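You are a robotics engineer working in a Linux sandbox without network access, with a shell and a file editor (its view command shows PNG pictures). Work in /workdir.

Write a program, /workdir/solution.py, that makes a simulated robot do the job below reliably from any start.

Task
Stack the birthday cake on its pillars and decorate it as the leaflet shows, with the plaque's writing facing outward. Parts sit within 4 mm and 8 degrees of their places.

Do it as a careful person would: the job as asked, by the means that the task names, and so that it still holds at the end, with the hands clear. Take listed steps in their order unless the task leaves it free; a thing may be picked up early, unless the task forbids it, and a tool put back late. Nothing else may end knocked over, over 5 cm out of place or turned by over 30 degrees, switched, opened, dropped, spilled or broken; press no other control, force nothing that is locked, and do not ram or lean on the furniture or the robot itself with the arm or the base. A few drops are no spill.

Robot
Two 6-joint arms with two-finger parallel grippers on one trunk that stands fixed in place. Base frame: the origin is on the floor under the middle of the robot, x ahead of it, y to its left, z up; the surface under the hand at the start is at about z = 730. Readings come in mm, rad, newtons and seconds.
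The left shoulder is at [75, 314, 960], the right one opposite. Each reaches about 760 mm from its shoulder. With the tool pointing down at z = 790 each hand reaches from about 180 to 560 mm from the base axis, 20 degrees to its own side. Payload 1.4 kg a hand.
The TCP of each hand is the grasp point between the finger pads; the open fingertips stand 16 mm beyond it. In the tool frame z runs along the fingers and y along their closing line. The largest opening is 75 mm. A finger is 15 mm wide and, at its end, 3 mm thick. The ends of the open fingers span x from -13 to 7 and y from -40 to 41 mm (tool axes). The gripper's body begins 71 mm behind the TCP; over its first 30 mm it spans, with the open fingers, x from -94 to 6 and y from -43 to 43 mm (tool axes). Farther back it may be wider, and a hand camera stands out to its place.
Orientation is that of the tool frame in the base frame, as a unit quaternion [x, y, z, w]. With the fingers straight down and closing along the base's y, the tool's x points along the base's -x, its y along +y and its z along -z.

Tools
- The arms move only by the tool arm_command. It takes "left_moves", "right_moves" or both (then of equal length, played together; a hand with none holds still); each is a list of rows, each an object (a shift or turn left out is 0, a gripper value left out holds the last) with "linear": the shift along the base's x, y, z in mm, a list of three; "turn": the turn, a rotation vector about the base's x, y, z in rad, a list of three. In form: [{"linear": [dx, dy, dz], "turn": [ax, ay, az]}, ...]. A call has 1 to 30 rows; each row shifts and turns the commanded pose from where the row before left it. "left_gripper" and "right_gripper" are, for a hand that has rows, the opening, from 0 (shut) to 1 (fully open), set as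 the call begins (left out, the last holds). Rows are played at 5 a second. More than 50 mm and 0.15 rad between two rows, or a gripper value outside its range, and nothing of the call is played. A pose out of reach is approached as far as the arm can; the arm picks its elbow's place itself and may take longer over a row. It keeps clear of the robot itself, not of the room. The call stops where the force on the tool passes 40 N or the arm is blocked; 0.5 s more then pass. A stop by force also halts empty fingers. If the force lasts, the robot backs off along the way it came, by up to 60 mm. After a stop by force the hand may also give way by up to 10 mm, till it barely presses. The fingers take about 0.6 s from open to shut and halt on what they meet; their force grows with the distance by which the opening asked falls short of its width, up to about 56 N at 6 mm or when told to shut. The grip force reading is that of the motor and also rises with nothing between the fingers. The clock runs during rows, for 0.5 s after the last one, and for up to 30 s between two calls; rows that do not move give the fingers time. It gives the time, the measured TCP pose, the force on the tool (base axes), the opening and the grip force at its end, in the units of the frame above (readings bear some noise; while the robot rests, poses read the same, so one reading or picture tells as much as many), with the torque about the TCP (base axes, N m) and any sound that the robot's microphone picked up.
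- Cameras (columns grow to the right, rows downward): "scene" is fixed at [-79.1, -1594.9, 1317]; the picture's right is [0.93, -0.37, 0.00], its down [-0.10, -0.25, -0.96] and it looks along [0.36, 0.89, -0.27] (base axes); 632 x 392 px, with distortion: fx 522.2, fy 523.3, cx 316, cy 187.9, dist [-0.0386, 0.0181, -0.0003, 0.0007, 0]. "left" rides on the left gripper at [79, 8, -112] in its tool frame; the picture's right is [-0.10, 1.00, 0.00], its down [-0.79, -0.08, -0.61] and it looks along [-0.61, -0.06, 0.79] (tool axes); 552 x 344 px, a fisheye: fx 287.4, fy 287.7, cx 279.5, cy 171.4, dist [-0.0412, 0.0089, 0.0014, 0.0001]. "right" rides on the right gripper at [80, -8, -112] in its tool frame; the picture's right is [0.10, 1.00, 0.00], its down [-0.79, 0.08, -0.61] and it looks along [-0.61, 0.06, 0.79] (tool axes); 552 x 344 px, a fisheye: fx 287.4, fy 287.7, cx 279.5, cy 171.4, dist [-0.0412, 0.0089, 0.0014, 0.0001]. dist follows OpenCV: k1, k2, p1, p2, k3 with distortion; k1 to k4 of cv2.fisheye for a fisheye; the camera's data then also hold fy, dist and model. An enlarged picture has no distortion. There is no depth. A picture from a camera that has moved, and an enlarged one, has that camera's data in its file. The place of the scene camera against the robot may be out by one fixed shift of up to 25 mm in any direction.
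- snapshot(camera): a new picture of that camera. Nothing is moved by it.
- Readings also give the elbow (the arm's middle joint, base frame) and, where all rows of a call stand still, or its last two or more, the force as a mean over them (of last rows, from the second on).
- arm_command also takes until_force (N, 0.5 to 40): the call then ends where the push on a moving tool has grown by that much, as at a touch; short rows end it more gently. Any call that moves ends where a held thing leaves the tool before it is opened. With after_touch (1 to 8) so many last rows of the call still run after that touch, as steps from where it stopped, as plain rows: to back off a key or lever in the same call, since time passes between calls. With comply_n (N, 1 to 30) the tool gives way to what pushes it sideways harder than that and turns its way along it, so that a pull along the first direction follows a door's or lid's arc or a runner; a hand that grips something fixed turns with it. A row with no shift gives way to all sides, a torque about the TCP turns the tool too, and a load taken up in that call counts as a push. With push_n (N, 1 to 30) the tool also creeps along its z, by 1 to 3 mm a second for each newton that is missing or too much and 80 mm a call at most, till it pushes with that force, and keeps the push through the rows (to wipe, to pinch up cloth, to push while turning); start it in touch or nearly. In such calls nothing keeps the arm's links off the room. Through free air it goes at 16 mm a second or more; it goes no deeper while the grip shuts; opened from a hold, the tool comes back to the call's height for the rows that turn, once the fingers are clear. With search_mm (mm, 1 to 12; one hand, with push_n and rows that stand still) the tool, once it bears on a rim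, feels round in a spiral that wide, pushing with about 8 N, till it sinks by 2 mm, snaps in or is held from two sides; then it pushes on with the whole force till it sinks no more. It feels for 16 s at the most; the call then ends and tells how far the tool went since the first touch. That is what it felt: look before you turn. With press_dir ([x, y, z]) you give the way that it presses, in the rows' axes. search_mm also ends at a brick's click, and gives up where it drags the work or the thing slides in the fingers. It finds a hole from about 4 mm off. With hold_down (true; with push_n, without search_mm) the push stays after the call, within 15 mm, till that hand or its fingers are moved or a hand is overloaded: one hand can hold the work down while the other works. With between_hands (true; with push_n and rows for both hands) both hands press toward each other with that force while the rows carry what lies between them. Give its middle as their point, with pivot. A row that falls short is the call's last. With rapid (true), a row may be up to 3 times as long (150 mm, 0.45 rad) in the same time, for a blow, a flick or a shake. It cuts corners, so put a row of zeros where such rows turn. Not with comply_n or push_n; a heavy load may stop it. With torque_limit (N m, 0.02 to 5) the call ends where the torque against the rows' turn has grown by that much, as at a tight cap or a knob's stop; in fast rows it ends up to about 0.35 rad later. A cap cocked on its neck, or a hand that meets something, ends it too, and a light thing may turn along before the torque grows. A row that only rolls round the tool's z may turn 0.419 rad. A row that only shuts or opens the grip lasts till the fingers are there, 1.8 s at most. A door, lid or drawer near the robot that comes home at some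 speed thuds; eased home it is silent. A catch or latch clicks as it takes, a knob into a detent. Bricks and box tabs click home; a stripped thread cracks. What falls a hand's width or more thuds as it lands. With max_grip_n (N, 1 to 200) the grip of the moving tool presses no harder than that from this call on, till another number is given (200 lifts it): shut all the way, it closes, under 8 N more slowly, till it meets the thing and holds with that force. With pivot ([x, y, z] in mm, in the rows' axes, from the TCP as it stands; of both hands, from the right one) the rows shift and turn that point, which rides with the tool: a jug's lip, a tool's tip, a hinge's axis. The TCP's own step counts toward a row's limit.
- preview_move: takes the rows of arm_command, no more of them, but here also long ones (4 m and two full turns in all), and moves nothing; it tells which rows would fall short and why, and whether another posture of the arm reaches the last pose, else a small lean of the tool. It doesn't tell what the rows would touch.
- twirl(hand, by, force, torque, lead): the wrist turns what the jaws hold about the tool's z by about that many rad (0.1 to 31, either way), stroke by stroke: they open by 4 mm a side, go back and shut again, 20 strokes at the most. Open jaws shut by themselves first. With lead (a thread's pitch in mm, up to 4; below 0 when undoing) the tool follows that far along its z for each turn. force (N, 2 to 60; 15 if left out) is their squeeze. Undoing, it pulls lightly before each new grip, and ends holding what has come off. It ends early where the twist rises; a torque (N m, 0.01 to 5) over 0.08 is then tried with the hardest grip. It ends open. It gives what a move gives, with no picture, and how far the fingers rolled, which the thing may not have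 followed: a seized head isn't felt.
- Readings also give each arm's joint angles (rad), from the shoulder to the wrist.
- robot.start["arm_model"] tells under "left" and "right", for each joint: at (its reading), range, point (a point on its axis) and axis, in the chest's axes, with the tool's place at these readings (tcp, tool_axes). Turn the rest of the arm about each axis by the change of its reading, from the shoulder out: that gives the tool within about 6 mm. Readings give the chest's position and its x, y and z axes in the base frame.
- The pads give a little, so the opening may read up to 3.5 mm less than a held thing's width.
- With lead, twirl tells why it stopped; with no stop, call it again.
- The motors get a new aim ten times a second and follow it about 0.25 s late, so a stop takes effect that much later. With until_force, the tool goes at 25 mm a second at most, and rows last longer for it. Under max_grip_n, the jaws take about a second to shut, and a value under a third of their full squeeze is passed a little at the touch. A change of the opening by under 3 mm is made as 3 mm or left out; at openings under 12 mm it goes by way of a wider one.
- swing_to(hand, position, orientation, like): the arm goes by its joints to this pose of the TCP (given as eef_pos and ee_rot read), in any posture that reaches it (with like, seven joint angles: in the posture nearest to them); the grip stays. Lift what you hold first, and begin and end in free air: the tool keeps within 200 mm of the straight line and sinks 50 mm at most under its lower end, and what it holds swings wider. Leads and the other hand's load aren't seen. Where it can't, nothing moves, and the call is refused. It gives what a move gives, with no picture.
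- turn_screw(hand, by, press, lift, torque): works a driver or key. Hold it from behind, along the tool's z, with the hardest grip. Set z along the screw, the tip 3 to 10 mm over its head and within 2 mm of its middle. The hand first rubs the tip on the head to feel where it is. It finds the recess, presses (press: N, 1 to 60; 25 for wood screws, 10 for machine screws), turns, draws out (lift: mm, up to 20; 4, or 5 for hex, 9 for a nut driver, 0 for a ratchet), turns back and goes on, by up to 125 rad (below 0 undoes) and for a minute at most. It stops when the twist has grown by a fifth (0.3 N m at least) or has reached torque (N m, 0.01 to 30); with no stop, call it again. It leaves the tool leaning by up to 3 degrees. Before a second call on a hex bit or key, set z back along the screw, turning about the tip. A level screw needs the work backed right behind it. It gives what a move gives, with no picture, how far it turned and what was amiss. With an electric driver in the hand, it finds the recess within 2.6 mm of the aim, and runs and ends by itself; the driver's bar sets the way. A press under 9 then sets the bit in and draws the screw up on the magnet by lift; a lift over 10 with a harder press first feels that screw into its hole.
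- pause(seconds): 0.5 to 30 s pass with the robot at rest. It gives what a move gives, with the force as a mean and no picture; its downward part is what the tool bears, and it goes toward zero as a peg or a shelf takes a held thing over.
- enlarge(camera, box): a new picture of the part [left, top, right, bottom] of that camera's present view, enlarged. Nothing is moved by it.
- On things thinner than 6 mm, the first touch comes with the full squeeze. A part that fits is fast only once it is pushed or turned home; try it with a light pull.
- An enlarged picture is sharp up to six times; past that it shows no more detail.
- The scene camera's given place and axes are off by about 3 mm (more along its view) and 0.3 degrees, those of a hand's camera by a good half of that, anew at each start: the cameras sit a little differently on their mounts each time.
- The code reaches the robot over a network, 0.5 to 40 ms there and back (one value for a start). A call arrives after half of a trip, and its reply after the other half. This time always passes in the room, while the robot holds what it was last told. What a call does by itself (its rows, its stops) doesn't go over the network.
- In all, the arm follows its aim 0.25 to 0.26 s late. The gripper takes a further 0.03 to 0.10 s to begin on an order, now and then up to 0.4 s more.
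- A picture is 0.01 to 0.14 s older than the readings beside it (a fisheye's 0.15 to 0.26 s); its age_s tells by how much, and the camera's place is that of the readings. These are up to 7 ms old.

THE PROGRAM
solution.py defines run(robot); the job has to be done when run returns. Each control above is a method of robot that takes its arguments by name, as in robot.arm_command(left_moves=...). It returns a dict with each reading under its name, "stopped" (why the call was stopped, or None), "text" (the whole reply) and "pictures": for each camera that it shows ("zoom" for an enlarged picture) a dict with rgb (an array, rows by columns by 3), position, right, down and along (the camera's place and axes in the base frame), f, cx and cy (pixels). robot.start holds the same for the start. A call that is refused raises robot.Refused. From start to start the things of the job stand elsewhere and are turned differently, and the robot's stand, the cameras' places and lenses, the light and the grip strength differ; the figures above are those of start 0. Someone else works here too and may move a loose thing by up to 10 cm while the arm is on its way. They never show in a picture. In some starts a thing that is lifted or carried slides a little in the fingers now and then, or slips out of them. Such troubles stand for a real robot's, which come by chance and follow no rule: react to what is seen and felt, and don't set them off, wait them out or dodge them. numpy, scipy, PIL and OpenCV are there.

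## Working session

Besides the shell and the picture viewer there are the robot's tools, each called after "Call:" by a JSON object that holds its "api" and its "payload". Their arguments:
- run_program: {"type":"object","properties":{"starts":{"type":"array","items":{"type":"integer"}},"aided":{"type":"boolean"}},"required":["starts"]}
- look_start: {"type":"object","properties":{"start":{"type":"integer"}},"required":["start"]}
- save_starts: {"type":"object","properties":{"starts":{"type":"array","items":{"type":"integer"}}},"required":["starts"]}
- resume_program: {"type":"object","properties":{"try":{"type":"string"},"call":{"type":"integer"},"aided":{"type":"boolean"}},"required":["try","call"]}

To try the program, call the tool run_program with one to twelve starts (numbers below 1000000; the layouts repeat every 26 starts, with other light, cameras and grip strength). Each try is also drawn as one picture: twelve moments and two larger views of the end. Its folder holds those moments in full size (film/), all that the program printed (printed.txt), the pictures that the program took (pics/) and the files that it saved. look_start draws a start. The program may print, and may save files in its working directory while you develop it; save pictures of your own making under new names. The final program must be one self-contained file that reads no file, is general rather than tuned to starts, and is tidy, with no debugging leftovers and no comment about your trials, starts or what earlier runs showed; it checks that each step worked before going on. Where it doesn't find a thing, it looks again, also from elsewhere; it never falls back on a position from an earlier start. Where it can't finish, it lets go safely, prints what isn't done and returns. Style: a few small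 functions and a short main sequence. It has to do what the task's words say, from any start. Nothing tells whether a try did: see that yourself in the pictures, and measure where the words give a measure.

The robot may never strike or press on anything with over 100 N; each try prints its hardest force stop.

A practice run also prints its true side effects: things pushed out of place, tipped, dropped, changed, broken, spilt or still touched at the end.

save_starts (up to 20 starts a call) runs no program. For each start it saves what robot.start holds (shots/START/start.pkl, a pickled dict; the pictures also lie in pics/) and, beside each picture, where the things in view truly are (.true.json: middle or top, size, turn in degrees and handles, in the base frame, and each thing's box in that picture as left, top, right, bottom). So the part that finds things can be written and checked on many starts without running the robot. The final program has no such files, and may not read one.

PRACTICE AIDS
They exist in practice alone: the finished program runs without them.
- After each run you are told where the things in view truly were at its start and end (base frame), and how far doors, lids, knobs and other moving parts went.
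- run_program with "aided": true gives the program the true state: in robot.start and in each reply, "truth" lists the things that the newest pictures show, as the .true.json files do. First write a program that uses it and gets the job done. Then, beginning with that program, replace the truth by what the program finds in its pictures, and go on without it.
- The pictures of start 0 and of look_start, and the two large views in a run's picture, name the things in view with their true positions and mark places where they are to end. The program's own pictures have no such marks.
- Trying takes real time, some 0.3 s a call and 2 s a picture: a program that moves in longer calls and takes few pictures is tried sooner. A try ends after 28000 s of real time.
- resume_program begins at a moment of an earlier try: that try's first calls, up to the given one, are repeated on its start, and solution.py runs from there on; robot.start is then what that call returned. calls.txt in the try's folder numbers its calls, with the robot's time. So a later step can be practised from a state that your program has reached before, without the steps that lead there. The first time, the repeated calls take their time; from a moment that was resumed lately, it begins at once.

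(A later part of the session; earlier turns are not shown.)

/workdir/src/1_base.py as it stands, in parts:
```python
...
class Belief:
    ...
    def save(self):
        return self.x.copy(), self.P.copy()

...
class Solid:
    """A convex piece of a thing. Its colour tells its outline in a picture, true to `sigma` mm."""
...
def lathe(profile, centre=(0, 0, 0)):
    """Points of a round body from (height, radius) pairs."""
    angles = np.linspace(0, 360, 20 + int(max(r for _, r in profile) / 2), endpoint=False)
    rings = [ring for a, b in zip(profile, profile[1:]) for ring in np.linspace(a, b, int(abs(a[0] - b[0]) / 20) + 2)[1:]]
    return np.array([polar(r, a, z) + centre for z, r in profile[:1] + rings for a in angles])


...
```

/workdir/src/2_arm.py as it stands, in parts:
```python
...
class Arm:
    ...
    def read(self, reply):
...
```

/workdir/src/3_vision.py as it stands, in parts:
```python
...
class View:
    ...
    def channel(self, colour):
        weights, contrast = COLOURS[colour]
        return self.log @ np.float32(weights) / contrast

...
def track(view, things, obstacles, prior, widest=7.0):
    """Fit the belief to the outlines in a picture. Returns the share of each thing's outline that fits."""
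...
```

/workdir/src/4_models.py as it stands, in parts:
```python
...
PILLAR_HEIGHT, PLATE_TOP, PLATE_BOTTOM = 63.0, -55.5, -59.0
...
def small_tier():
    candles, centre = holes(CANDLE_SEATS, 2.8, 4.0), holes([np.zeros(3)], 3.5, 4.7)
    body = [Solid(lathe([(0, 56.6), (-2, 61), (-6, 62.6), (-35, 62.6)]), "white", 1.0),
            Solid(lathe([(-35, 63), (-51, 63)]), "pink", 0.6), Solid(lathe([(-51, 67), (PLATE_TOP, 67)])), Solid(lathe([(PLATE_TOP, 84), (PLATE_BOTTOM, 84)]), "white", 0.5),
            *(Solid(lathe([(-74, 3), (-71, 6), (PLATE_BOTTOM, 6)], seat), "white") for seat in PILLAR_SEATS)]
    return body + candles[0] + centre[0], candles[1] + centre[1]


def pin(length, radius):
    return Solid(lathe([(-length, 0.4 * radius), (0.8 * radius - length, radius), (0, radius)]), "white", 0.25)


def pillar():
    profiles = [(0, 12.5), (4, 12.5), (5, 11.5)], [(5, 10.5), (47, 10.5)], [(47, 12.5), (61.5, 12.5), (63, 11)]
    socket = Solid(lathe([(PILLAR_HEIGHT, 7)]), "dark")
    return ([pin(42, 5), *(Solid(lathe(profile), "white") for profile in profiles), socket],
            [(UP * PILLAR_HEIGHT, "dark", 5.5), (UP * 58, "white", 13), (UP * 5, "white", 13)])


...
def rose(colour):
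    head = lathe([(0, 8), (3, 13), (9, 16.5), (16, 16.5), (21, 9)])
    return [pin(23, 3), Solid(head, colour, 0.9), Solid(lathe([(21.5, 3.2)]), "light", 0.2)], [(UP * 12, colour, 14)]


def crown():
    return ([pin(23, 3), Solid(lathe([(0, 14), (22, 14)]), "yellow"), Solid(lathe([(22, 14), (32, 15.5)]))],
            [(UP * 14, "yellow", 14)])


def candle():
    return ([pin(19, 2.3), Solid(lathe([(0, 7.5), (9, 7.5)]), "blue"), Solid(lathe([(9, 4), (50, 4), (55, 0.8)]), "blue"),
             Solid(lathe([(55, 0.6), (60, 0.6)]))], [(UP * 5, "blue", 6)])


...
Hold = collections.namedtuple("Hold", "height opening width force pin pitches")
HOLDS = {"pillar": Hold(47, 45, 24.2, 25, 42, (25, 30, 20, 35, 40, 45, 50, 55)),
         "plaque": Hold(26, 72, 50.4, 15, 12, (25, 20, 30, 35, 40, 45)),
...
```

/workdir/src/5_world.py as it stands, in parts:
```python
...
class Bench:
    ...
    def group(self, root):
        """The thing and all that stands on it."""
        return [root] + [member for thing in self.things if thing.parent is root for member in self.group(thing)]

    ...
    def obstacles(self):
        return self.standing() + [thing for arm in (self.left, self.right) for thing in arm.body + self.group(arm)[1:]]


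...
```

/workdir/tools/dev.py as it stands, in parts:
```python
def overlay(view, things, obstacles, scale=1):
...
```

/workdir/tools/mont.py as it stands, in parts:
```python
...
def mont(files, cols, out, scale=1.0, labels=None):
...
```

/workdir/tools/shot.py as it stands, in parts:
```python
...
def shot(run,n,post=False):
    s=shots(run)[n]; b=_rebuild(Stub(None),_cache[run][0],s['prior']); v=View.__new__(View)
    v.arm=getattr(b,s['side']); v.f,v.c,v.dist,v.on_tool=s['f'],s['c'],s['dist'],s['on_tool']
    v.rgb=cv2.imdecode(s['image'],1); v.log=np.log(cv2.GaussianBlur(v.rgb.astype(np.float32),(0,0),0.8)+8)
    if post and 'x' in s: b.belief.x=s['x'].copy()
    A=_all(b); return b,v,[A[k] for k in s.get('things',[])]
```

```bash
cd /workdir; for f in /tmp/run3.py /tmp/dry1.py /tmp/cradle.py /tmp/s2.py tools/log.py tools/res.py tools/shot.py tools/offb.py tools/dev.py tools/mont.py; do echo "### $f"; cat $f; done; ls runs | tail -5
```

```text
### /tmp/run3.py
def survey(bench):
    L,R=bench.left,bench.right
    park(bench,R); find(bench,L,bench.tray); find(bench,L,bench.cake); park(bench,L)
    find(bench,R,bench.cake); find(bench,R,bench.stand); find(bench,R,bench.block)
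def run(robot):
  try:
    bench=Bench(robot); L,R=bench.left,bench.right; cake=bench.cake
    survey(bench)
    print('block',bench.block.pose()[:3,3],'cake',cake.pose()[:3,3])
    x,y=cake.pose()[:2,3]
    for seat,goal,yaw in zip(PILLAR_SEATS[::-1],([x-75,y],[x-150,(y-40)/2],[370,-40]),(-15,0,0)):
        part=min((p for p in bench.pillars if p.parent is bench.block),key=lambda p:norm(p.pose()[:3,3]-R.points[0]))
        transfer(bench,R,part,cake,seat)
        slide_cake(bench,goal,yaw,1 if goal[0]>370 else 3)
        print(truth(robot,'large','right'))
    park(bench,R)
    mark(bench,'pillars')
    for colour,seats in ROSE_SEATS.items():
        for seat in seats:
            part=min((p for p in bench.group(bench.tray) if p.name==colour+' rose'),key=lambda p:norm(p.pose()[:3,3]-L.points[0]))
            transfer(bench,L,part,cake,seat)
        mark(bench,colour)
    park(bench,L)
    mark(bench,'roses')
  finally: dump()
### /tmp/dry1.py
exec(open('tools/offb.py').read())
import sys
b=dry(int(sys.argv[1])); 
g=Arm.grip
def grip(s,w,f=200):
    g(s,w,f)
    if w==0: s.width=HOLDS[CUR[0]].width
Arm.grip=grip
CUR=['pillar']; _g=grasp
def grasp(b,a,p,*k): CUR[0]=p.name; _g(b,a,p,*k)
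SHOTS=[]; Bench=lambda r:b; dump=lambda:0; mark=lambda *a:0; truth=lambda *a:''
b.found={b.room}
exec(open(sys.argv[2]).read()); t=time.time(); run(b.left.robot); print(time.time()-t, b.left.robot.time+b.right.robot.time)
### /tmp/cradle.py


def haul(holds, motions):
    """holds: arm -> (tool pose, contact point on the tool, force). The motions move all those poses in turn."""
    plans = {}
    for arm, (T, point, force) in holds.items():
        q, plans[arm] = arm.q, []
        way = getattr(arm, 'way', np.zeros(6))
        for k, M in enumerate(motions):
            last, q = q, arm.joints(M @ T, q)
            if q is None:
                raise Trouble(f"the {arm.side} arm cannot reach")
            way = np.clip(way + (q - last) / 0.005, -1, 1)
            J = arm.jacobian(q + arm.error(), apply(M @ T, point))[:3]
            lead = arm.sag + 0.85 * way * arm.play + J.T @ force / arm.STIFFNESS
            share = min(1, (k + 1) / 4)
            plans[arm].append(q + share * lead + (1 - share) * (arm.command - arm.q))
        arm.way = way
        plans[arm] += plans[arm][-1:] * 2
    drive(plans)

def shifts(a, b, step=6):
    return [frame(p) for p in np.linspace(a, b, max(4, int(norm(np.subtract(a, b)) / step)) + 1)[1:]]

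def lag(a):
    return difference(a.fk(a.command), a.fk(a.q))[:3]

def bearing(v):
    return np.degrees(np.arctan2(v[1], v[0]))

def pull_tier(bench, goal):
    arm, tier, point = bench.right, bench.tier, np.array([5, 0, 1.])
    arm.grip(70)
    def pose(gap, pitch):
        c = tier.pose()[:3, 3]; away = bearing(c - goal); R = pointing(away, pitch)
        return frame(c + polar(np.sqrt(61.5 ** 2 - 35 ** 2) + gap, away, -3) - R @ point, R)
    pitch = next(p for p in range(15, 50, 5) if (q := arm.posture(raised(pose(10, p), 30))) is not None and q[2] > 0.7)
    approach(bench, arm, tier, lambda: raised(pose(10, pitch), 30))
    arm.move(pose(8, pitch), step=8)
    look(bench, arm, [tier], apply(tier.pose(), -10 * UP), 90)
    print('pitch', pitch, 'err', difference(arm.pose(), pose(0, pitch))[:3], truth(arm.robot, 'small', 'right'))
    for _ in range(6):
        way = (goal - tier.pose()[:3, 3]) * [1, 1, 0]
        if norm(way) < 10: break
        u = way / norm(way); T = pose(0, pitch); start = arm.pose()
        force = 3.5 * (u - UP * np.tan(np.radians(pitch)))
        off = (start[:3, 3] - T[:3, 3])
        haul({arm: (T, point, force)}, shifts(off, 0 * off, 2) + shifts(0 * u, u * min(norm(way), 60), 5))
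        moved = (arm.pose()[:3, 3] - T[:3, 3])
        bench.stand.put(None, frame(moved * [1, 1, 0]) @ bench.stand.pose(), [4, 4, 0.3, 0, 0, 0.06])
        fits = look(bench, arm, [tier], apply(tier.pose(), -10 * UP), 90)
        print('pulled', moved, 'lag', lag(arm), 'load', arm.load(point), [float(round(v,2)) for v in fits.values()], tier.pose()[:3, 3], round(bearing(tier.pose()[:3, 0])), truth(arm.robot, 'small', 'right'))
    arm.move(frame(polar(10, bearing(-u), 5)) @ arm.pose(), step=5)
    arm.move(raised(arm.pose(), 40), step=10)

def cradle_poses(bench, bearing, pitch=55, lean=15, forward=30, width=60, wr=0):
    R = pointing(bearing + 180, pitch)
    cl, cr = np.array([-16.8, 0, 4]), np.array([5, 0, 1.])
    left = frame(polar(np.sqrt(84 ** 2 - width ** 2 / 4), bearing, PLATE_BOTTOM) - R @ cl, R)
    R = Rotation.from_euler("ZYX", [bearing, -lean, 180 - forward], degrees=True).as_matrix()
    right = frame(polar(84, bearing + 180, PLATE_BOTTOM) - R @ cr, R)
    return {bench.left: (left, cl), bench.right: (right, cr)}
### /tmp/s2.py
import sys
exec(open('tools/offb.py').read())
from scipy.optimize import differential_evolution
b=layout(17); decorate(b); L,R=b.left,b.right
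L.q=L.posture(frame([270,430,990],pointing(30,5))); R.q=R.posture(frame([270,-430,990],pointing(-30,5)))
b.block.put(None,frame([375,-415,779]),[0]*6); b.found.add(b.block)
def slot(B,phi,psi,roll,gap=11):
    Rm=pointing(B+180,90-phi,roll); side=-np.sign(Rm[2,1]); n=-side*Rm[:,1]
    Rm=rot(n*np.radians(psi))@Rm
    c=np.array([-3,side*gap/2,16.5-(11-6.5*abs(np.sin(np.radians(psi))))/np.cos(np.radians(psi))])
    return frame(polar(84,B,PLATE_BOTTOM)-Rm@c,Rm),c
def aik(a,T):
    """closed-form seed"""
    w=apply(T,[-44,0,-186.]); az=np.radians(a.azimuth(w)); z=rot(-UP*az)@T[:3,2]
    j5=np.pi/2+np.arcsin(z[1])*SG; tilt=np.arctan2(z[0],-z[2])
    best=None
    for j6 in (0,1.4,-1.4):
        q=np.array([az,0.8,1.4,1.0-tilt,j5,j6]); e=norm(difference(T,a.fk(q))[3:])
        if best is None or e<best[0]: best=(e,q)
    return a.joints(T,best[1])
q=L.zero.copy(); q[4]+=0.3; SG=np.sign((rot(-UP*q[0])@L.fk(q)[:3,2])[1])
def lagof(a,q,c,F):
    J=a.jacobian(q,apply(a.fk(q),c)); dq=J[:3].T@F/a.STIFFNESS; dq=dq+np.sign(dq)*a.play*0.85
    return norm(a.jacobian(q)[:3]@dq),q+dq
def pts(a,gap=14):
    return np.concatenate([s.points+[0,y,0] for t,y in zip(a.body+[a.camera],(gap/2,-gap/2,0,0)) for s in t.solids])
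P=pts(L)[::2]
def cyl(X,c,r,z0,z1): return np.maximum(norm(X[:,:2]-c[:2],axis=1)-r,np.maximum(z0-X[:,2],X[:,2]-z1))
def gap(a,q,C,tier):
    T,J,_=a.chain(q); X=apply(T,P); K=np.r_[np.linspace(J[4],J[3],3),np.linspace(J[3],J[2],6)[1:]]
    X=np.r_[X,K]; rad=np.r_[np.zeros(len(P)),np.full(len(K),45)]
    C=np.array(C); far=norm(X-T[:3,3],axis=1)>30
    d=[X[:,2]-730,np.maximum(X[:,0]-150,np.maximum(820-X[:,2],X[:,2]-900)),cyl(X,C,120,730,820),cyl(X,C,140,730,742),cyl(X,C,110,730,841),np.where(far,cyl(X,C,62,730,883),99),
       np.maximum(np.abs(X[:,:2]-C-[-92,0])-[3,26],(X[:,2]-854)[:,None]).max(1),
       cyl(X,np.array([375,-415]),75,730,779),np.maximum(np.abs(X[:,:2]-[518,247])-[76,130],(X[:,2]-762)[:,None]).max(1),
       np.maximum(np.abs(X[:,:2]-[543,247])-[33,112],(X[:,2]-822)[:,None]).max(1),np.where(far,cyl(X,tier,63,tier[2]-55,tier[2])+3,99)]
    return (np.min(d,0)-rad).min()
def hand(a,C,Tt,B,phi,psi,roll,show=False):
    G,c=slot(B,phi,psi,roll); m=[]
    for p in (np.r_[Tt,844],np.r_[Tt,965],np.r_[C,970],np.r_[C,942]):
        q=aik(a,frame(p)@G)
        if q is None: return -5+len(m)*0.2
        l,qc=lagof(a,q,c,3*UP-polar(1+3*np.tan(np.radians(phi))*0.7,B)); g=gap(a,q,C,p)
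        jm=min(np.minimum(qc-a.range[:,0],a.range[:,1]-qc).min(),np.minimum(q-a.range[:,0],a.range[:,1]-q).min())
        m.append(min((g-5)/10,(70-l)/15,(jm-0.1)/0.15,(min(q[2],qc[2])-0.5)/0.3,(2.7-q[2])/0.2))
        if show: print('   ',a.side,p,q,'gap %.0f lag %.0f jm %.2f'%(g,l,jm))
    return min(m)
def score(x,rl,rr,dmax,show=False):
    C,Tt=x[:2],x[2:4]
    pen=min((norm(C-Tt)-210)/5,(dmax-norm(C-[60,300]))/10+1.2,(norm(Tt-[375,-415])-150)/10,(norm(C-[375,-415])-225)/10)
    if pen<0: return 10-pen
    return -min(pen+1,hand(L,C,Tt,x[4],x[5],x[6],rl,show),hand(R,C,Tt,x[4]-180,x[7],x[8],rr,show))
if __name__=='__main__':
  name,rl,rr,dmax=sys.argv[1],*map(float,sys.argv[2:5])
  tb={'side':[(270,480),(-330,-170)],'front':[(270,330),(-200,0)],'back':[(480,600),(-220,0)]}[name]
  bd=[(300,400) if name=='back' else (380,540),(-90,-25)]+tb+[(70,150),(12,35),(-45,45),(12,35),(-45,45)]
  r=differential_evolution(score,bd,args=(rl,rr,dmax),popsize=8,maxiter=70,seed=1,polish=False,tol=0)
  print(sys.argv[1:],'margin %.2f'%-r.fun,r.x.round(0)); score(r.x,rl,rr,dmax,True)
### tools/log.py


# ---- development logging
import pickle as _pickle
np.set_printoptions(precision=1, suppress=True, linewidth=200)
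SHOTS, MARKS, CURRENT = [], {}, {}
def _all(b): return b.things + [t for a in (b.left, b.right) for t in a.body + [a.camera]] + [b.left, b.right]
def _state(b, dtype=float):
    A = _all(b); used = np.flatnonzero(np.diag(b.belief.P) > 0)
    return dict(x=b.belief.x.copy(), used=used, P=b.belief.P[np.ix_(used, used)].astype(dtype), found=[A.index(t) for t in b.found],
                things=[(A.index(t.parent) if t.parent else None, t.base) for t in A[:-2]],
                arms=[{k: v for k, v in vars(a).items() if k not in ('robot', 'belief', 'camera', 'body')} for a in A[-2:]])
def _start(robot):
    start = {k: v for k, v in robot.start.items() if k != 'truth'}
    start['pictures'] = {c: dict(p, rgb=p['rgb'].shape) for c, p in start['pictures'].items()}
    return start
def _rebuild(robot, start, s):
    robot.start = dict(start, pictures={c: dict(p, rgb=np.zeros(p['rgb'], np.uint8)) for c, p in start['pictures'].items()})
    keep = Arm.synchronise; Arm.synchronise = lambda self: None
    b = Bench(robot); Arm.synchronise = keep; A = _all(b)
    b.belief.x, b.found = s['x'].copy(), {A[k] for k in s['found']}
    b.belief.P[:] = 0; b.belief.P[np.ix_(s['used'], s['used'])] = s['P']
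    for t, (p, base) in zip(A, s['things']): t.parent, t.base = (None if p is None else A[p]), base
    for a, d in zip(A[-2:], s['arms']): vars(a).update(d)
    return b
_init = Bench.__init__
def _bench_init(self, robot): _init(self, robot); CURRENT['bench'] = self
Bench.__init__ = _bench_init
_take = View.take
def _view_take(self, picture, q=None):
    _take(self, picture, q); b = CURRENT['bench']
    if q is None:
        self.n = len(SHOTS)
        SHOTS.append(dict(side=self.arm.side, f=self.f, c=self.c, dist=self.dist, on_tool=self.on_tool, prior=_state(b, np.float32),
                          image=cv2.imencode('.png', picture['rgb'])[1]))
View.take = _view_take
_track = track
def track(view, things, obstacles, prior, *a, **k):
    fits = _track(view, things, obstacles, prior, *a, **k)
    im = overlay(view, things, obstacles); n = view.n; A = _all(CURRENT['bench'])
    SHOTS[n].update(things=[A.index(t) for t in things], fits={A.index(t): v for t, v in fits.items()}, x=view.arm.belief.x.copy())
    cv2.putText(im, f"{n} " + " ".join(f"{t.name[:2]}{v:.1f}" for t, v in list(fits.items())[:8]), (4, im.shape[0] - 6), cv2.FONT_HERSHEY_SIMPLEX, 0.5, (0, 255, 255), 1)
    cv2.imwrite(f"ov_{n:03d}.jpg", im); print(f'[{n}]', end='')
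    return fits
def dump():
    _pickle.dump((_start(CURRENT['bench'].left.robot), SHOTS), open('shots.pkl', 'wb'))
def truth(robot, name, camera='scene'):
    return [(t['centre'], t['yaw'], t['tilt']) for t in robot.snapshot(camera=camera).get('truth', []) if name in t['name']]
def mark(b, name):
    """checkpoint for resumed tries"""
    robot = b.left.robot; r = robot.pause(seconds=0.5)
    MARKS[name] = dict(_state(b), clock=r['clock'], start=_start(robot))
    _pickle.dump(MARKS, open('marks.pkl', 'wb')); print('MARK', name, r['clock'])
def restore(robot):
    import base64, zlib
    s = _pickle.loads(zlib.decompress(base64.b64decode(STATE)))
    return _rebuild(robot, s['start'], s)
### tools/res.py
# res.py RUNDIR MARK runfile : build a solution that resumes from a mark; prints the call number
import sys,pickle,glob,zlib,base64
run,name,body=sys.argv[1:4]
s=pickle.load(open(f'runs/{run}/marks.pkl','rb'))[name]
src=''.join(open(f).read() for f in sorted(glob.glob('src/[1-8]_*.py'))+['tools/dev.py','tools/log.py'])
open('solution.py','w').write(src+f'\nSTATE={base64.b64encode(zlib.compress(pickle.dumps(s)))!r}\n'+open(body).read())
calls=[l.split() for l in open(f'runs/{run}/calls.txt') if l.split()[-1]=='pause']
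print(run,'call',min(calls,key=lambda l:abs(float(l[1])-s['clock'])),s['clock'])
### tools/shot.py
# offline access to the logged pictures: b,view,things=shot('037_start29',5)
exec(open('tools/offb.py').read())
_keep=(track,View.take); exec(open('tools/log.py').read()); track,View.take=_keep
np.set_printoptions(precision=2,suppress=True,linewidth=200)
_cache={}
def shots(run):
    if run not in _cache: _cache[run]=pickle.load(open(f'runs/{run}/shots.pkl','rb'))
    return _cache[run][1]
def shot(run,n,post=False):
    s=shots(run)[n]; b=_rebuild(Stub(None),_cache[run][0],s['prior']); v=View.__new__(View)
    v.arm=getattr(b,s['side']); v.f,v.c,v.dist,v.on_tool=s['f'],s['c'],s['dist'],s['on_tool']
    v.rgb=cv2.imdecode(s['image'],1); v.log=np.log(cv2.GaussianBlur(v.rgb.astype(np.float32),(0,0),0.8)+8)
    if post and 'x' in s: b.belief.x=s['x'].copy()
    A=_all(b); return b,v,[A[k] for k in s.get('things',[])]
### tools/offb.py
import pickle,time,sys,glob,json
exec(''.join(open(f).read() for f in sorted(glob.glob('src/[1-8]_*.py'))+['tools/dev.py']))
sys.path.insert(0,'tools'); from mont import mont
np.set_printoptions(precision=2,suppress=True,linewidth=200)
class Stub:
    Refused=KeyError
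    def __init__(s,start): s.start=start
    def swing_to(s,**k): return s.start
def layout(s):
    """bench with the true layout"""
    d=pickle.load(open(f'shots/{s}/start.pkl','rb')); b=Bench(Stub(d)); th={}
    for c in ('scene','right','left'):
        for t in json.load(open(f'shots/{s}/pics/000_{c}.true.json'))['things']: th[t['name']]=t
    def put(thing,name,z,local=(0,0,0)):
        t=th[name]; R=rot(UP*np.radians(t['yaw']+90)); thing.put(None,frame(np.r_[t['centre'][:2],z]-R@local,R),[0]*6); b.found.add(thing)
    put(b.cake,'large cake tier',820); put(b.stand,'small cake tier',785); put(b.tray,'gold crown',761.5,(0,-52,0))
    return b

class Fake:
    """ideal robot for dry runs"""
    Refused=KeyError
    def __init__(s,start): s.start=start; s.time=0; s.calls=0
    def swing_to(s,**k): raise KeyError
    def snapshot(s,**k): return {}
    enlarge=pause=snapshot
def dry(s):
    """bench whose arms go exactly where they are told"""
    global look,recognise,View,drive,confirm
    b=layout(s); b.log=[]
    def send(arm,commands,**o):
        for c in commands:
            b.log.append((arm,np.array(c)))
        arm.command=arm.q=np.array(commands[-1]); arm.robot.time+=len(commands)*0.2+0.5
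        g=o.get(arm.side+'_gripper')
        if g is not None:
            arm.width=75*g; arm.body[0].base,arm.body[1].base=frame([0,arm.width/2,0]),frame([0,-arm.width/2,0])
    def drive(plans,**o):
        for arm,c in plans.items(): send(arm,c,**o)
    for a in (b.left,b.right): a.play=np.full(6,1e-9); a.robot=Fake(a.robot.start); a.STIFFNESS=np.full(6,1e12)
    look=lambda bench,arm,things,*a,**k:{t:1.0 for t in things}
    View=lambda *a,**k:None
    truth={t:t.pose() for t in (b.cake,b.stand,b.tray,b.block)}
    def recognise(bench,view,root,*a,**k):
        if root not in seen: root.put(None,truth[root],[0]*6); seen.add(root)
        return True
    seen=set(); confirm=lambda *a:True
    return b

def decorate(b):
    seats=PILLAR_SEATS+[PLAQUE_SEAT]
    for t,s in zip(b.pillars+[b.plaque],seats): t.put(b.cake,frame(s),[0]*6)
    for c in ('pink','yellow'):
        for t,s in zip([t for t in b.things if t.name==c+' rose'],ROSE_SEATS[c]): t.put(b.cake,frame(s),[0]*6)
### tools/dev.py
def overlay(view, things, obstacles, scale=1):
    im = np.clip(np.exp(view.log) - 8, 0, 255)
    im = np.ascontiguousarray(np.clip(im[..., ::-1] * min(2.0, 215 / np.percentile(im, 99)), 0, 255).astype(np.uint8))
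    if scale != 1: im = cv2.resize(im, None, fx=scale, fy=scale, interpolation=cv2.INTER_CUBIC)
    px = lambda uv: np.int32(np.round(((uv + 0.5) * scale - 0.5) * 16))
    for t, s, p, n in outlines(view, things, obstacles):
        for uv in view.project(apply(t.pose(), p)): cv2.circle(im, tuple(px(uv)), 10, (0, 255, 0), -1, cv2.LINE_AA, 4)
    return im
### tools/mont.py
import sys, cv2, numpy as np
def mont(files, cols, out, scale=1.0, labels=None):
    ims=[cv2.imread(f) if isinstance(f,str) else f for f in files]
    ims=[cv2.resize(i,None,fx=scale,fy=scale,interpolation=cv2.INTER_CUBIC if scale>1 else cv2.INTER_AREA) if scale!=1 else i.copy() for i in ims]
    h=max(i.shape[0] for i in ims); w=max(i.shape[1] for i in ims)
    rows=(len(ims)+cols-1)//cols
    M=np.zeros((rows*h,cols*w,3),np.uint8)
    for k,i in enumerate(ims):
        if labels: cv2.putText(i,str(labels[k]),(5,18),cv2.FONT_HERSHEY_SIMPLEX,0.6,(0,255,255),2)
        M[k//cols*h:k//cols*h+i.shape[0],k%cols*w:k%cols*w+i.shape[1]]=i
    cv2.imwrite(out,M)
if __name__=='__main__':
    mont(sys.argv[4:],int(sys.argv[2]),sys.argv[1],float(sys.argv[3]),[f.split('/')[-1][:-4] for f in sys.argv[4:]])
037_start29
037_start33
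037_start50
038_start29
038_start33
```

```bash
cd /workdir; ls runs/038* | head -30; ls shots | head -40
```

```text
runs/038_start29:
calls.txt
film
film.png
ov_000.jpg
ov_001.jpg
ov_002.jpg
ov_003.jpg
ov_004.jpg
ov_005.jpg
ov_006.jpg
ov_007.jpg
ov_008.jpg
ov_011.jpg
ov_012.jpg
ov_013.jpg
ov_014.jpg
ov_015.jpg
ov_016.jpg
ov_017.jpg
ov_018.jpg
ov_019.jpg
ov_022.jpg
ov_023.jpg
ov_024.jpg
ov_025.jpg
ov_026.jpg
ov_027.jpg
ov_028.jpg
ov_031.jpg
0
1
10
11
12
13
14
15
16
17
18
19
2
20
21
22
23
24
25
3
4
5
6
7
8
9
```

View /workdir/runs/038_start29/film.png

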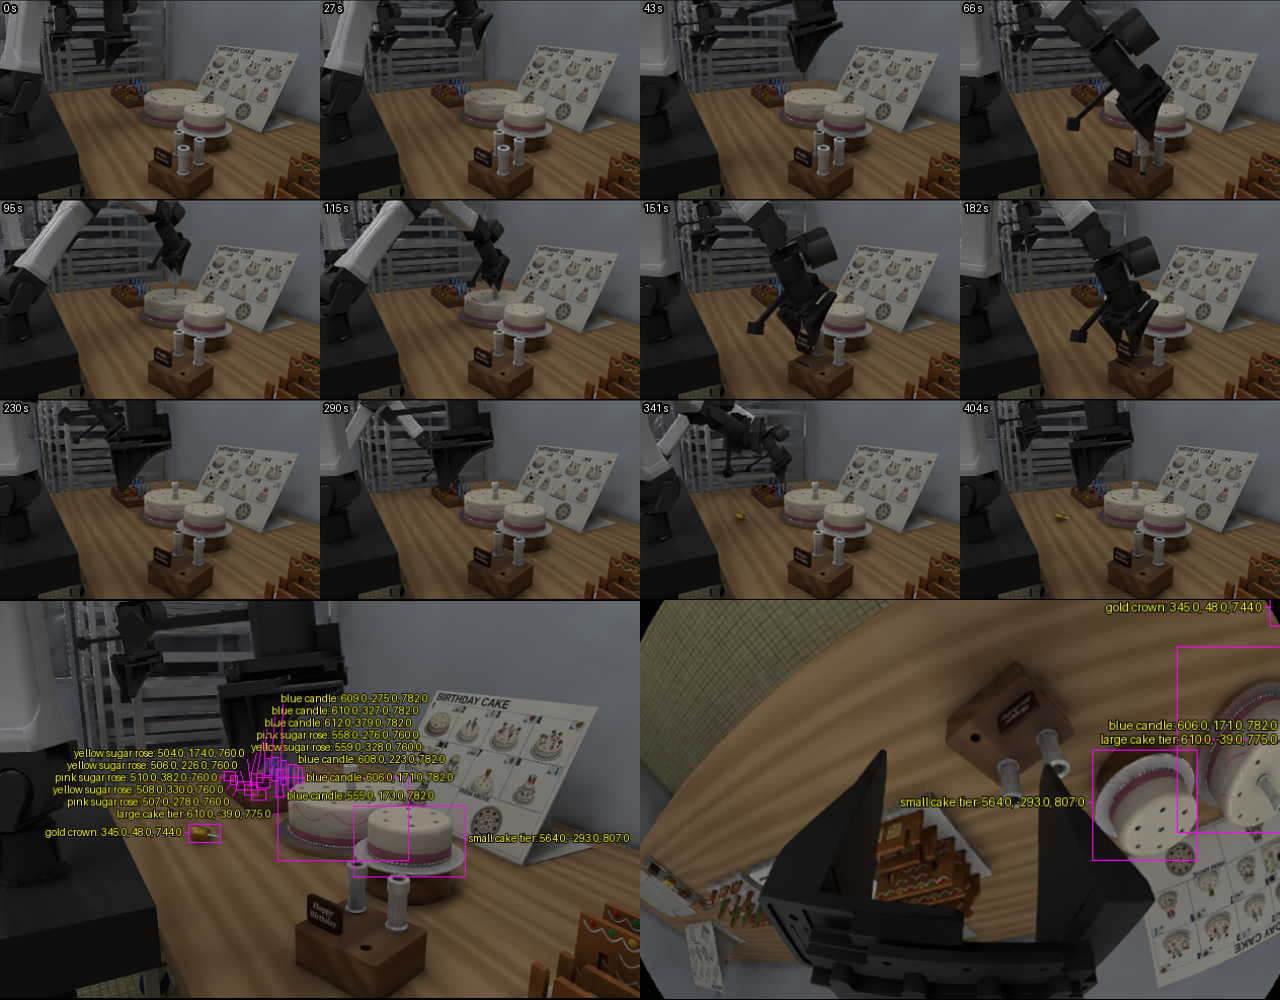

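```bash
cd /workdir; cat runs/038_start29/printed.txt | cut -c1-220 | head -70; cat /tmp/run4.py
```

```text
[0][1][2][3][4][]
  choose pillar [ 11.4  40.  -14.5  22.1]
[5][6][7]  grasp err [-0.6 -0.1 -0.9] width 22.9
[8]pillar side view 9
[]
pillar side view 10
[]
[11][12]   hover [-1.2  1.1] 13.0 0.45 0.93 -> [-0.5 -0.3] 10.1
[13]   hover [-0.9 -0.9] 10.6 0.47 0.95 -> [-0.8 -0.2] 8.1
[14]   hover [-0.9 -0.8] 8.1 0.39 0.89 -> [-0.7 -0.6] 8.8
   in 3 [-0.7 -0.3 -0.3]
   in 8 [-0.9  0.1 -9. ]
   down [-0.7 -1.2 -2.2] [-0.6 -0.1 -1.1]   pushed [-4.6 -2.4 -3.3] [ 0.   0.1 -7.7]
[15]  left 0.42 [ 0.  -0.  -1.3] [-0.4 -0.6  0. ]
  choose plaque [10.3 30.  17.9  0. ]
[16][17][18]  grasp err [ 0.3 -0.2  1.3] width 50.5
[19]plaque side view 20
[]
plaque side view 21
[]
[22][23]   hover [-0.2 -2.3] 8.6 0.68 0 -> [-0.6 -1.8] 8.6
   in 3 [ 0.5  0.9 -1.8]
   in 8 [ 2.1 -2.2 -4.5]
   down [ 0.4  1.6 -1.4] [-0.  -0.3 -2. ]   pushed [-0.   1.9 -1.8] [-0.5 -0.2 -6.5]
[24]  left 0.47 [-0.  0. -0.] [ 0.1  0.3 -0.1]
  choose yellow rose [  1.1  35.  -16.1 -41.4]
[25][26][27]  grasp err [-0.2  0.3  0.3] width 29.8
[28]yellow rose side view 29
[{'name': 'yellow sugar rose', 'centre': [398.0, 0.0, 969.0], 'size': [32.0, 32.0, 44.0], 'yaw': -92.0, 'tilt': 5, 'foot_top_z': [945.0, 992.0]}]
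yellow rose side view 30
[{'name': 'yellow sugar rose', 'centre': [399.0, -1.0, 969.0], 'size': [32.0, 32.0, 44.0], 'yaw': -92.0, 'tilt': 5, 'foot_top_z': [945.0, 992.0]}]
[31][32]   hover [0.5 0.5] 9.5 1.0 0 -> [-0.1  0.2] 9.2
   in 3 [-0.4 -0.2 -1. ]
   in 8 [ 0.  -0.5 -7.7]
   down [-0.7  0.  -1.6] [-0.1  0.1 -1.4]   pushed [-1.1  0.2 -2.7] [-0.6  0.3 -6.7]
[33]  left 1.0 [-0.  -0.  -1.3] [0.1 0.1 0. ]
  choose crown [  3.7  45.  -22.7 -41.4]
[34][35][36]  grasp err [ 0.3 -0.8  0.8] width 28.8
[37]crown side view 38
[{'name': 'gold crown', 'centre': [394.0, -6.0, 969.0], 'size': [31.0, 31.0, 55.0], 'yaw': -85.0, 'tilt': 2, 'foot_top_z': [941.0, 997.0]}]
crown side view 39
[{'name': 'gold crown', 'centre': [394.0, -6.0, 969.0], 'size': [31.0, 31.0, 55.0], 'yaw': -85.0, 'tilt': 2, 'foot_top_z': [941.0, 997.0]}]
TROUBLE no clear way for the right arm
  choose candle [ 11.5  30.  -13.4 -26.4]
[40][41][42]  grasp err [ 0.1  0.1 -0.2] width 6.5
[43]candle side view 44
[{'name': 'blue candle', 'centre': [395.0, -9.0, 978.0], 'size': [15.0, 15.0, 79.0], 'yaw': -92.0, 'tilt': 0, 'foot_top_z': [938.0, 1018.0]}]
candle side view 45
[{'name': 'blue candle', 'centre': [395.0, -9.0, 978.0], 'size': [15.0, 15.0, 79.0], 'yaw': -91.0, 'tilt': 0, 'foot_top_z': [939.0, 1018.0]}]
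[46][47]   hover [-1.6 -0.6] 8.8 0.74 0 -> [ 0.7 -0.4] 7.0
   in 3 [-0.2 -0.4 -2.1]
   in 8 [-0.5 -0.5 -5.8]
   down [-0.6  0.5  1.2] [ 1.1 -0.3 -3.6]   pushed [-1.2  0.5 -0.7] [ 0.  -0.  -7.9]
[48]  left 0.74 [0.1 0.2 1.4] [-0.2  0.1 -0. ]
def survey(bench):
    L,R=bench.left,bench.right
    park(bench,R); find(bench,L,bench.tray); find(bench,L,bench.cake); park(bench,L)
    find(bench,R,bench.cake); find(bench,R,bench.stand); find(bench,R,bench.block)
def run(robot):
  try:
    bench=Bench(robot); L,R=bench.left,bench.right; cake=bench.cake
    survey(bench)
    print([t for t in robot.snapshot(camera='right').get('truth',[]) if 'pillar' in t['name'] or 'plaque' in t['name']])
    T=bench.group(bench.tray)
    for arm,other,part in ((R,L,bench.pillars[0]),(R,L,bench.plaque),(L,R,T[5]),(L,R,T[9]),(L,R,T[10])):
      try:
        s=1 if arm is L else -1
        place=frame([400,0,960]); support,seat=part.parent,part.base[:3,3]
        if part.name=='pillar': support,seat=cake,PILLAR_SEATS[2]; place=cake.pose()@frame(seat)
        pitch,taking,setting=choose(bench,arm,part,place)
        grasp(bench,arm,part,taking,pitch); T0=arm.pose(); draw_out(arm,part)
        travel(bench,arm,frame([400,0,990],pointing(-15*s*(part is not bench.plaque),pitch))); watch(bench,arm,cake,part.pose()[:3,3],50)
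        p=part.pose()[:3,3]
        for az,d in ((80*s,190),(45*s,190)):
            travel(bench,other,viewpoint(p,az,72,d,20)); print(part.name,'side view',len(SHOTS)); View(other,p,70)
            print([t for t in robot.snapshot(camera=other.side).get('truth',[]) if t['centre'][2]>900])
        park(bench,other)
        set_in(bench,arm,part,support,seat,setting if support is cake else taking); let_go(bench,arm,part,support,seat)
      except Trouble as e:
        print('TROUBLE',e)
        if part.parent is arm: arm.grip(50); part.put(None,frame([2000,0,0]),[0]*6); arm.move(raised(arm.pose(),60))
      park(bench,arm)
  finally: dump()
```

```bash
cd /workdir; cat > /tmp/p1.py <<'EOF'
exec(open('tools/shot.py').read())
ims=[]
for run,n in (('038_start29',12),('038_start29',14),('038_start33',12),('038_start29',7)):
    b,v,things=shot(run,n,True)
    p=[t for t in things if t.name=='pillar']
    ims.append(overlay(v,things,b.obstacles(),2))
    ch=v.channel('white'); ch=np.clip((ch-np.percentile(ch,2))/(np.percentile(ch,99.5)-np.percentile(ch,2)),0,1)
    ims.append(cv2.resize(cv2.cvtColor(np.uint8(ch*255),cv2.COLOR_GRAY2BGR),None,fx=2,fy=2))
    print(v.rgb.shape)
mont(ims,4,'/tmp/m.png',0.62)
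EOF
python3 /tmp/p1.py
```

```text
(552, 552, 3)
(552, 552, 3)
(552, 552, 3)
(552, 552, 3)
```

View /tmp/m.png

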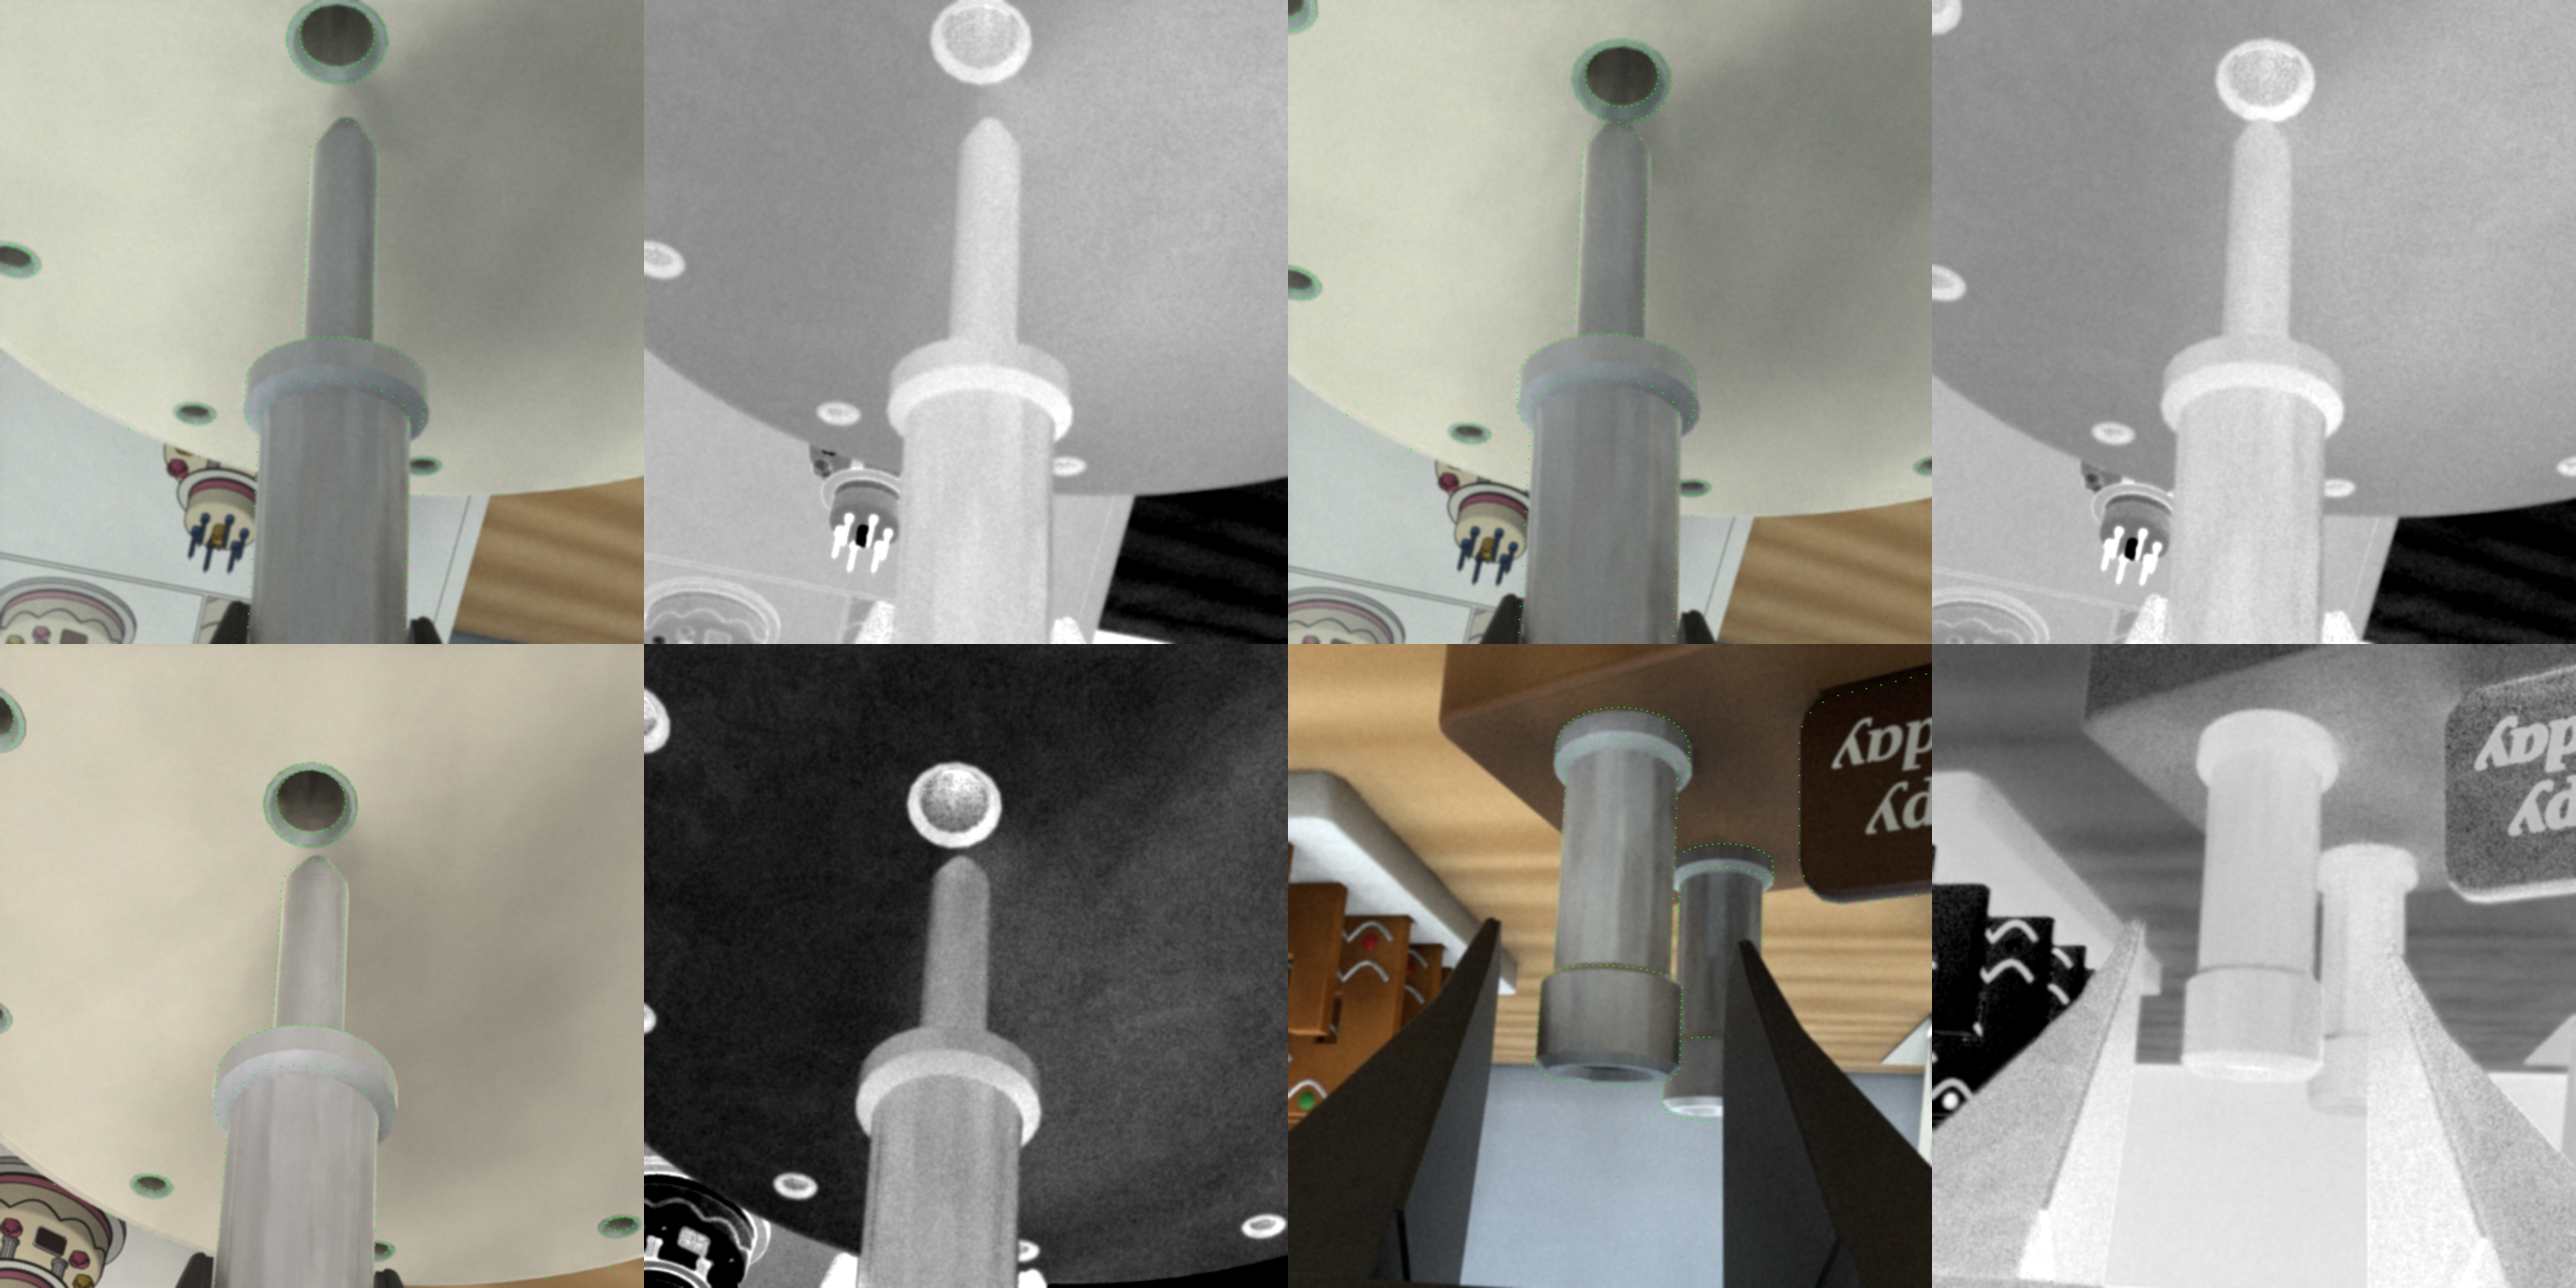

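```bash
cd /workdir; python3 - <<'EOF'
import re
s=open('src/4_models.py').read()
s=s.replace('''def pin(length, radius):
    return Solid(lathe([(-length, 0.4 * radius), (0.8 * radius - length, radius), (0, radius)]), "white", 0.25)
''','''def pin(length, radius, taper):
    return Solid(lathe([(-length, 0.35 * radius), (taper - length, radius), (2, radius)]), "white", 0.25)
''')
s=s.replace('[(5, 10.5), (47, 10.5)]','[(2, 10.5), (50, 10.5)]').replace('pin(42, 5)','pin(43, 4.9, 7)')
s=s.replace('[pin(23, 3), Solid(head','[pin(23, 3, 2.4), Solid(head').replace('[pin(23, 3), Solid(lathe([(0, 14), (22, 14)]), "yellow")','[pin(23, 3.5, 2.6), Solid(lathe([(0, 13.6), (22, 14)]), "yellow")').replace('pin(19, 2.3)','pin(19, 2.3, 1.8)')
s=s.replace('Hold(47, 45, 24.2, 25, 42','Hold(47, 45, 24.2, 25, 43')
s=s.replace('(-35, 62.6)]','(-37.5, 62.6)]').replace('[(-35, 63), (-51, 63)]), "pink", 0.6), Solid(lathe([(-51, 67), (PLATE_TOP, 67)])), Solid','[(-37.5, 63), (-51, 63)]), "pink", 0.6), Solid(lathe([(-51, 67), (PLATE_TOP, 67)])),\n            Solid')
open('src/4_models.py','w').write(s)
EOF
cat > /tmp/p2.py <<'EOF'
exec(open('tools/shot.py').read())
ims=[]
for run,n in (('038_start29',12),('038_start29',14),('038_start33',12),('038_start33',13),('038_start29',37),('038_start29',36)):
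    b,v,things=shot(run,n)
    f=track(v,things,b.obstacles(),b.belief.save())
    held=b.group(v.arm)[1:]
    print(run,n,{t.name:round(x,2) for t,x in f.items() if t in held},[b.belief.x[t.index] for t in held])
    ims.append(overlay(v,things,b.obstacles(),1))
mont(ims,3,'/tmp/m.png',0.8)
EOF
python3 /tmp/p2.py
```

```text
038_start29 12 {'pillar': np.float64(0.46)} [array([ 0.16, -0.02,  0.59,  0.  ,  0.01,  0.  ])]
038_start29 14 {'pillar': np.float64(0.38)} [array([ 0.17, -0.01,  0.54,  0.  ,  0.01,  0.  ])]
038_start33 12 {'pillar': np.float64(0.35)} [array([0.23, 0.06, 0.03, 0.  , 0.01, 0.  ])]
038_start33 13 {} []
038_start29 37 {'crown': np.float64(0.47)} [array([-0.13, -0.23,  0.77,  0.  ,  0.  , -0.  ])]
038_start29 36 {} []
```

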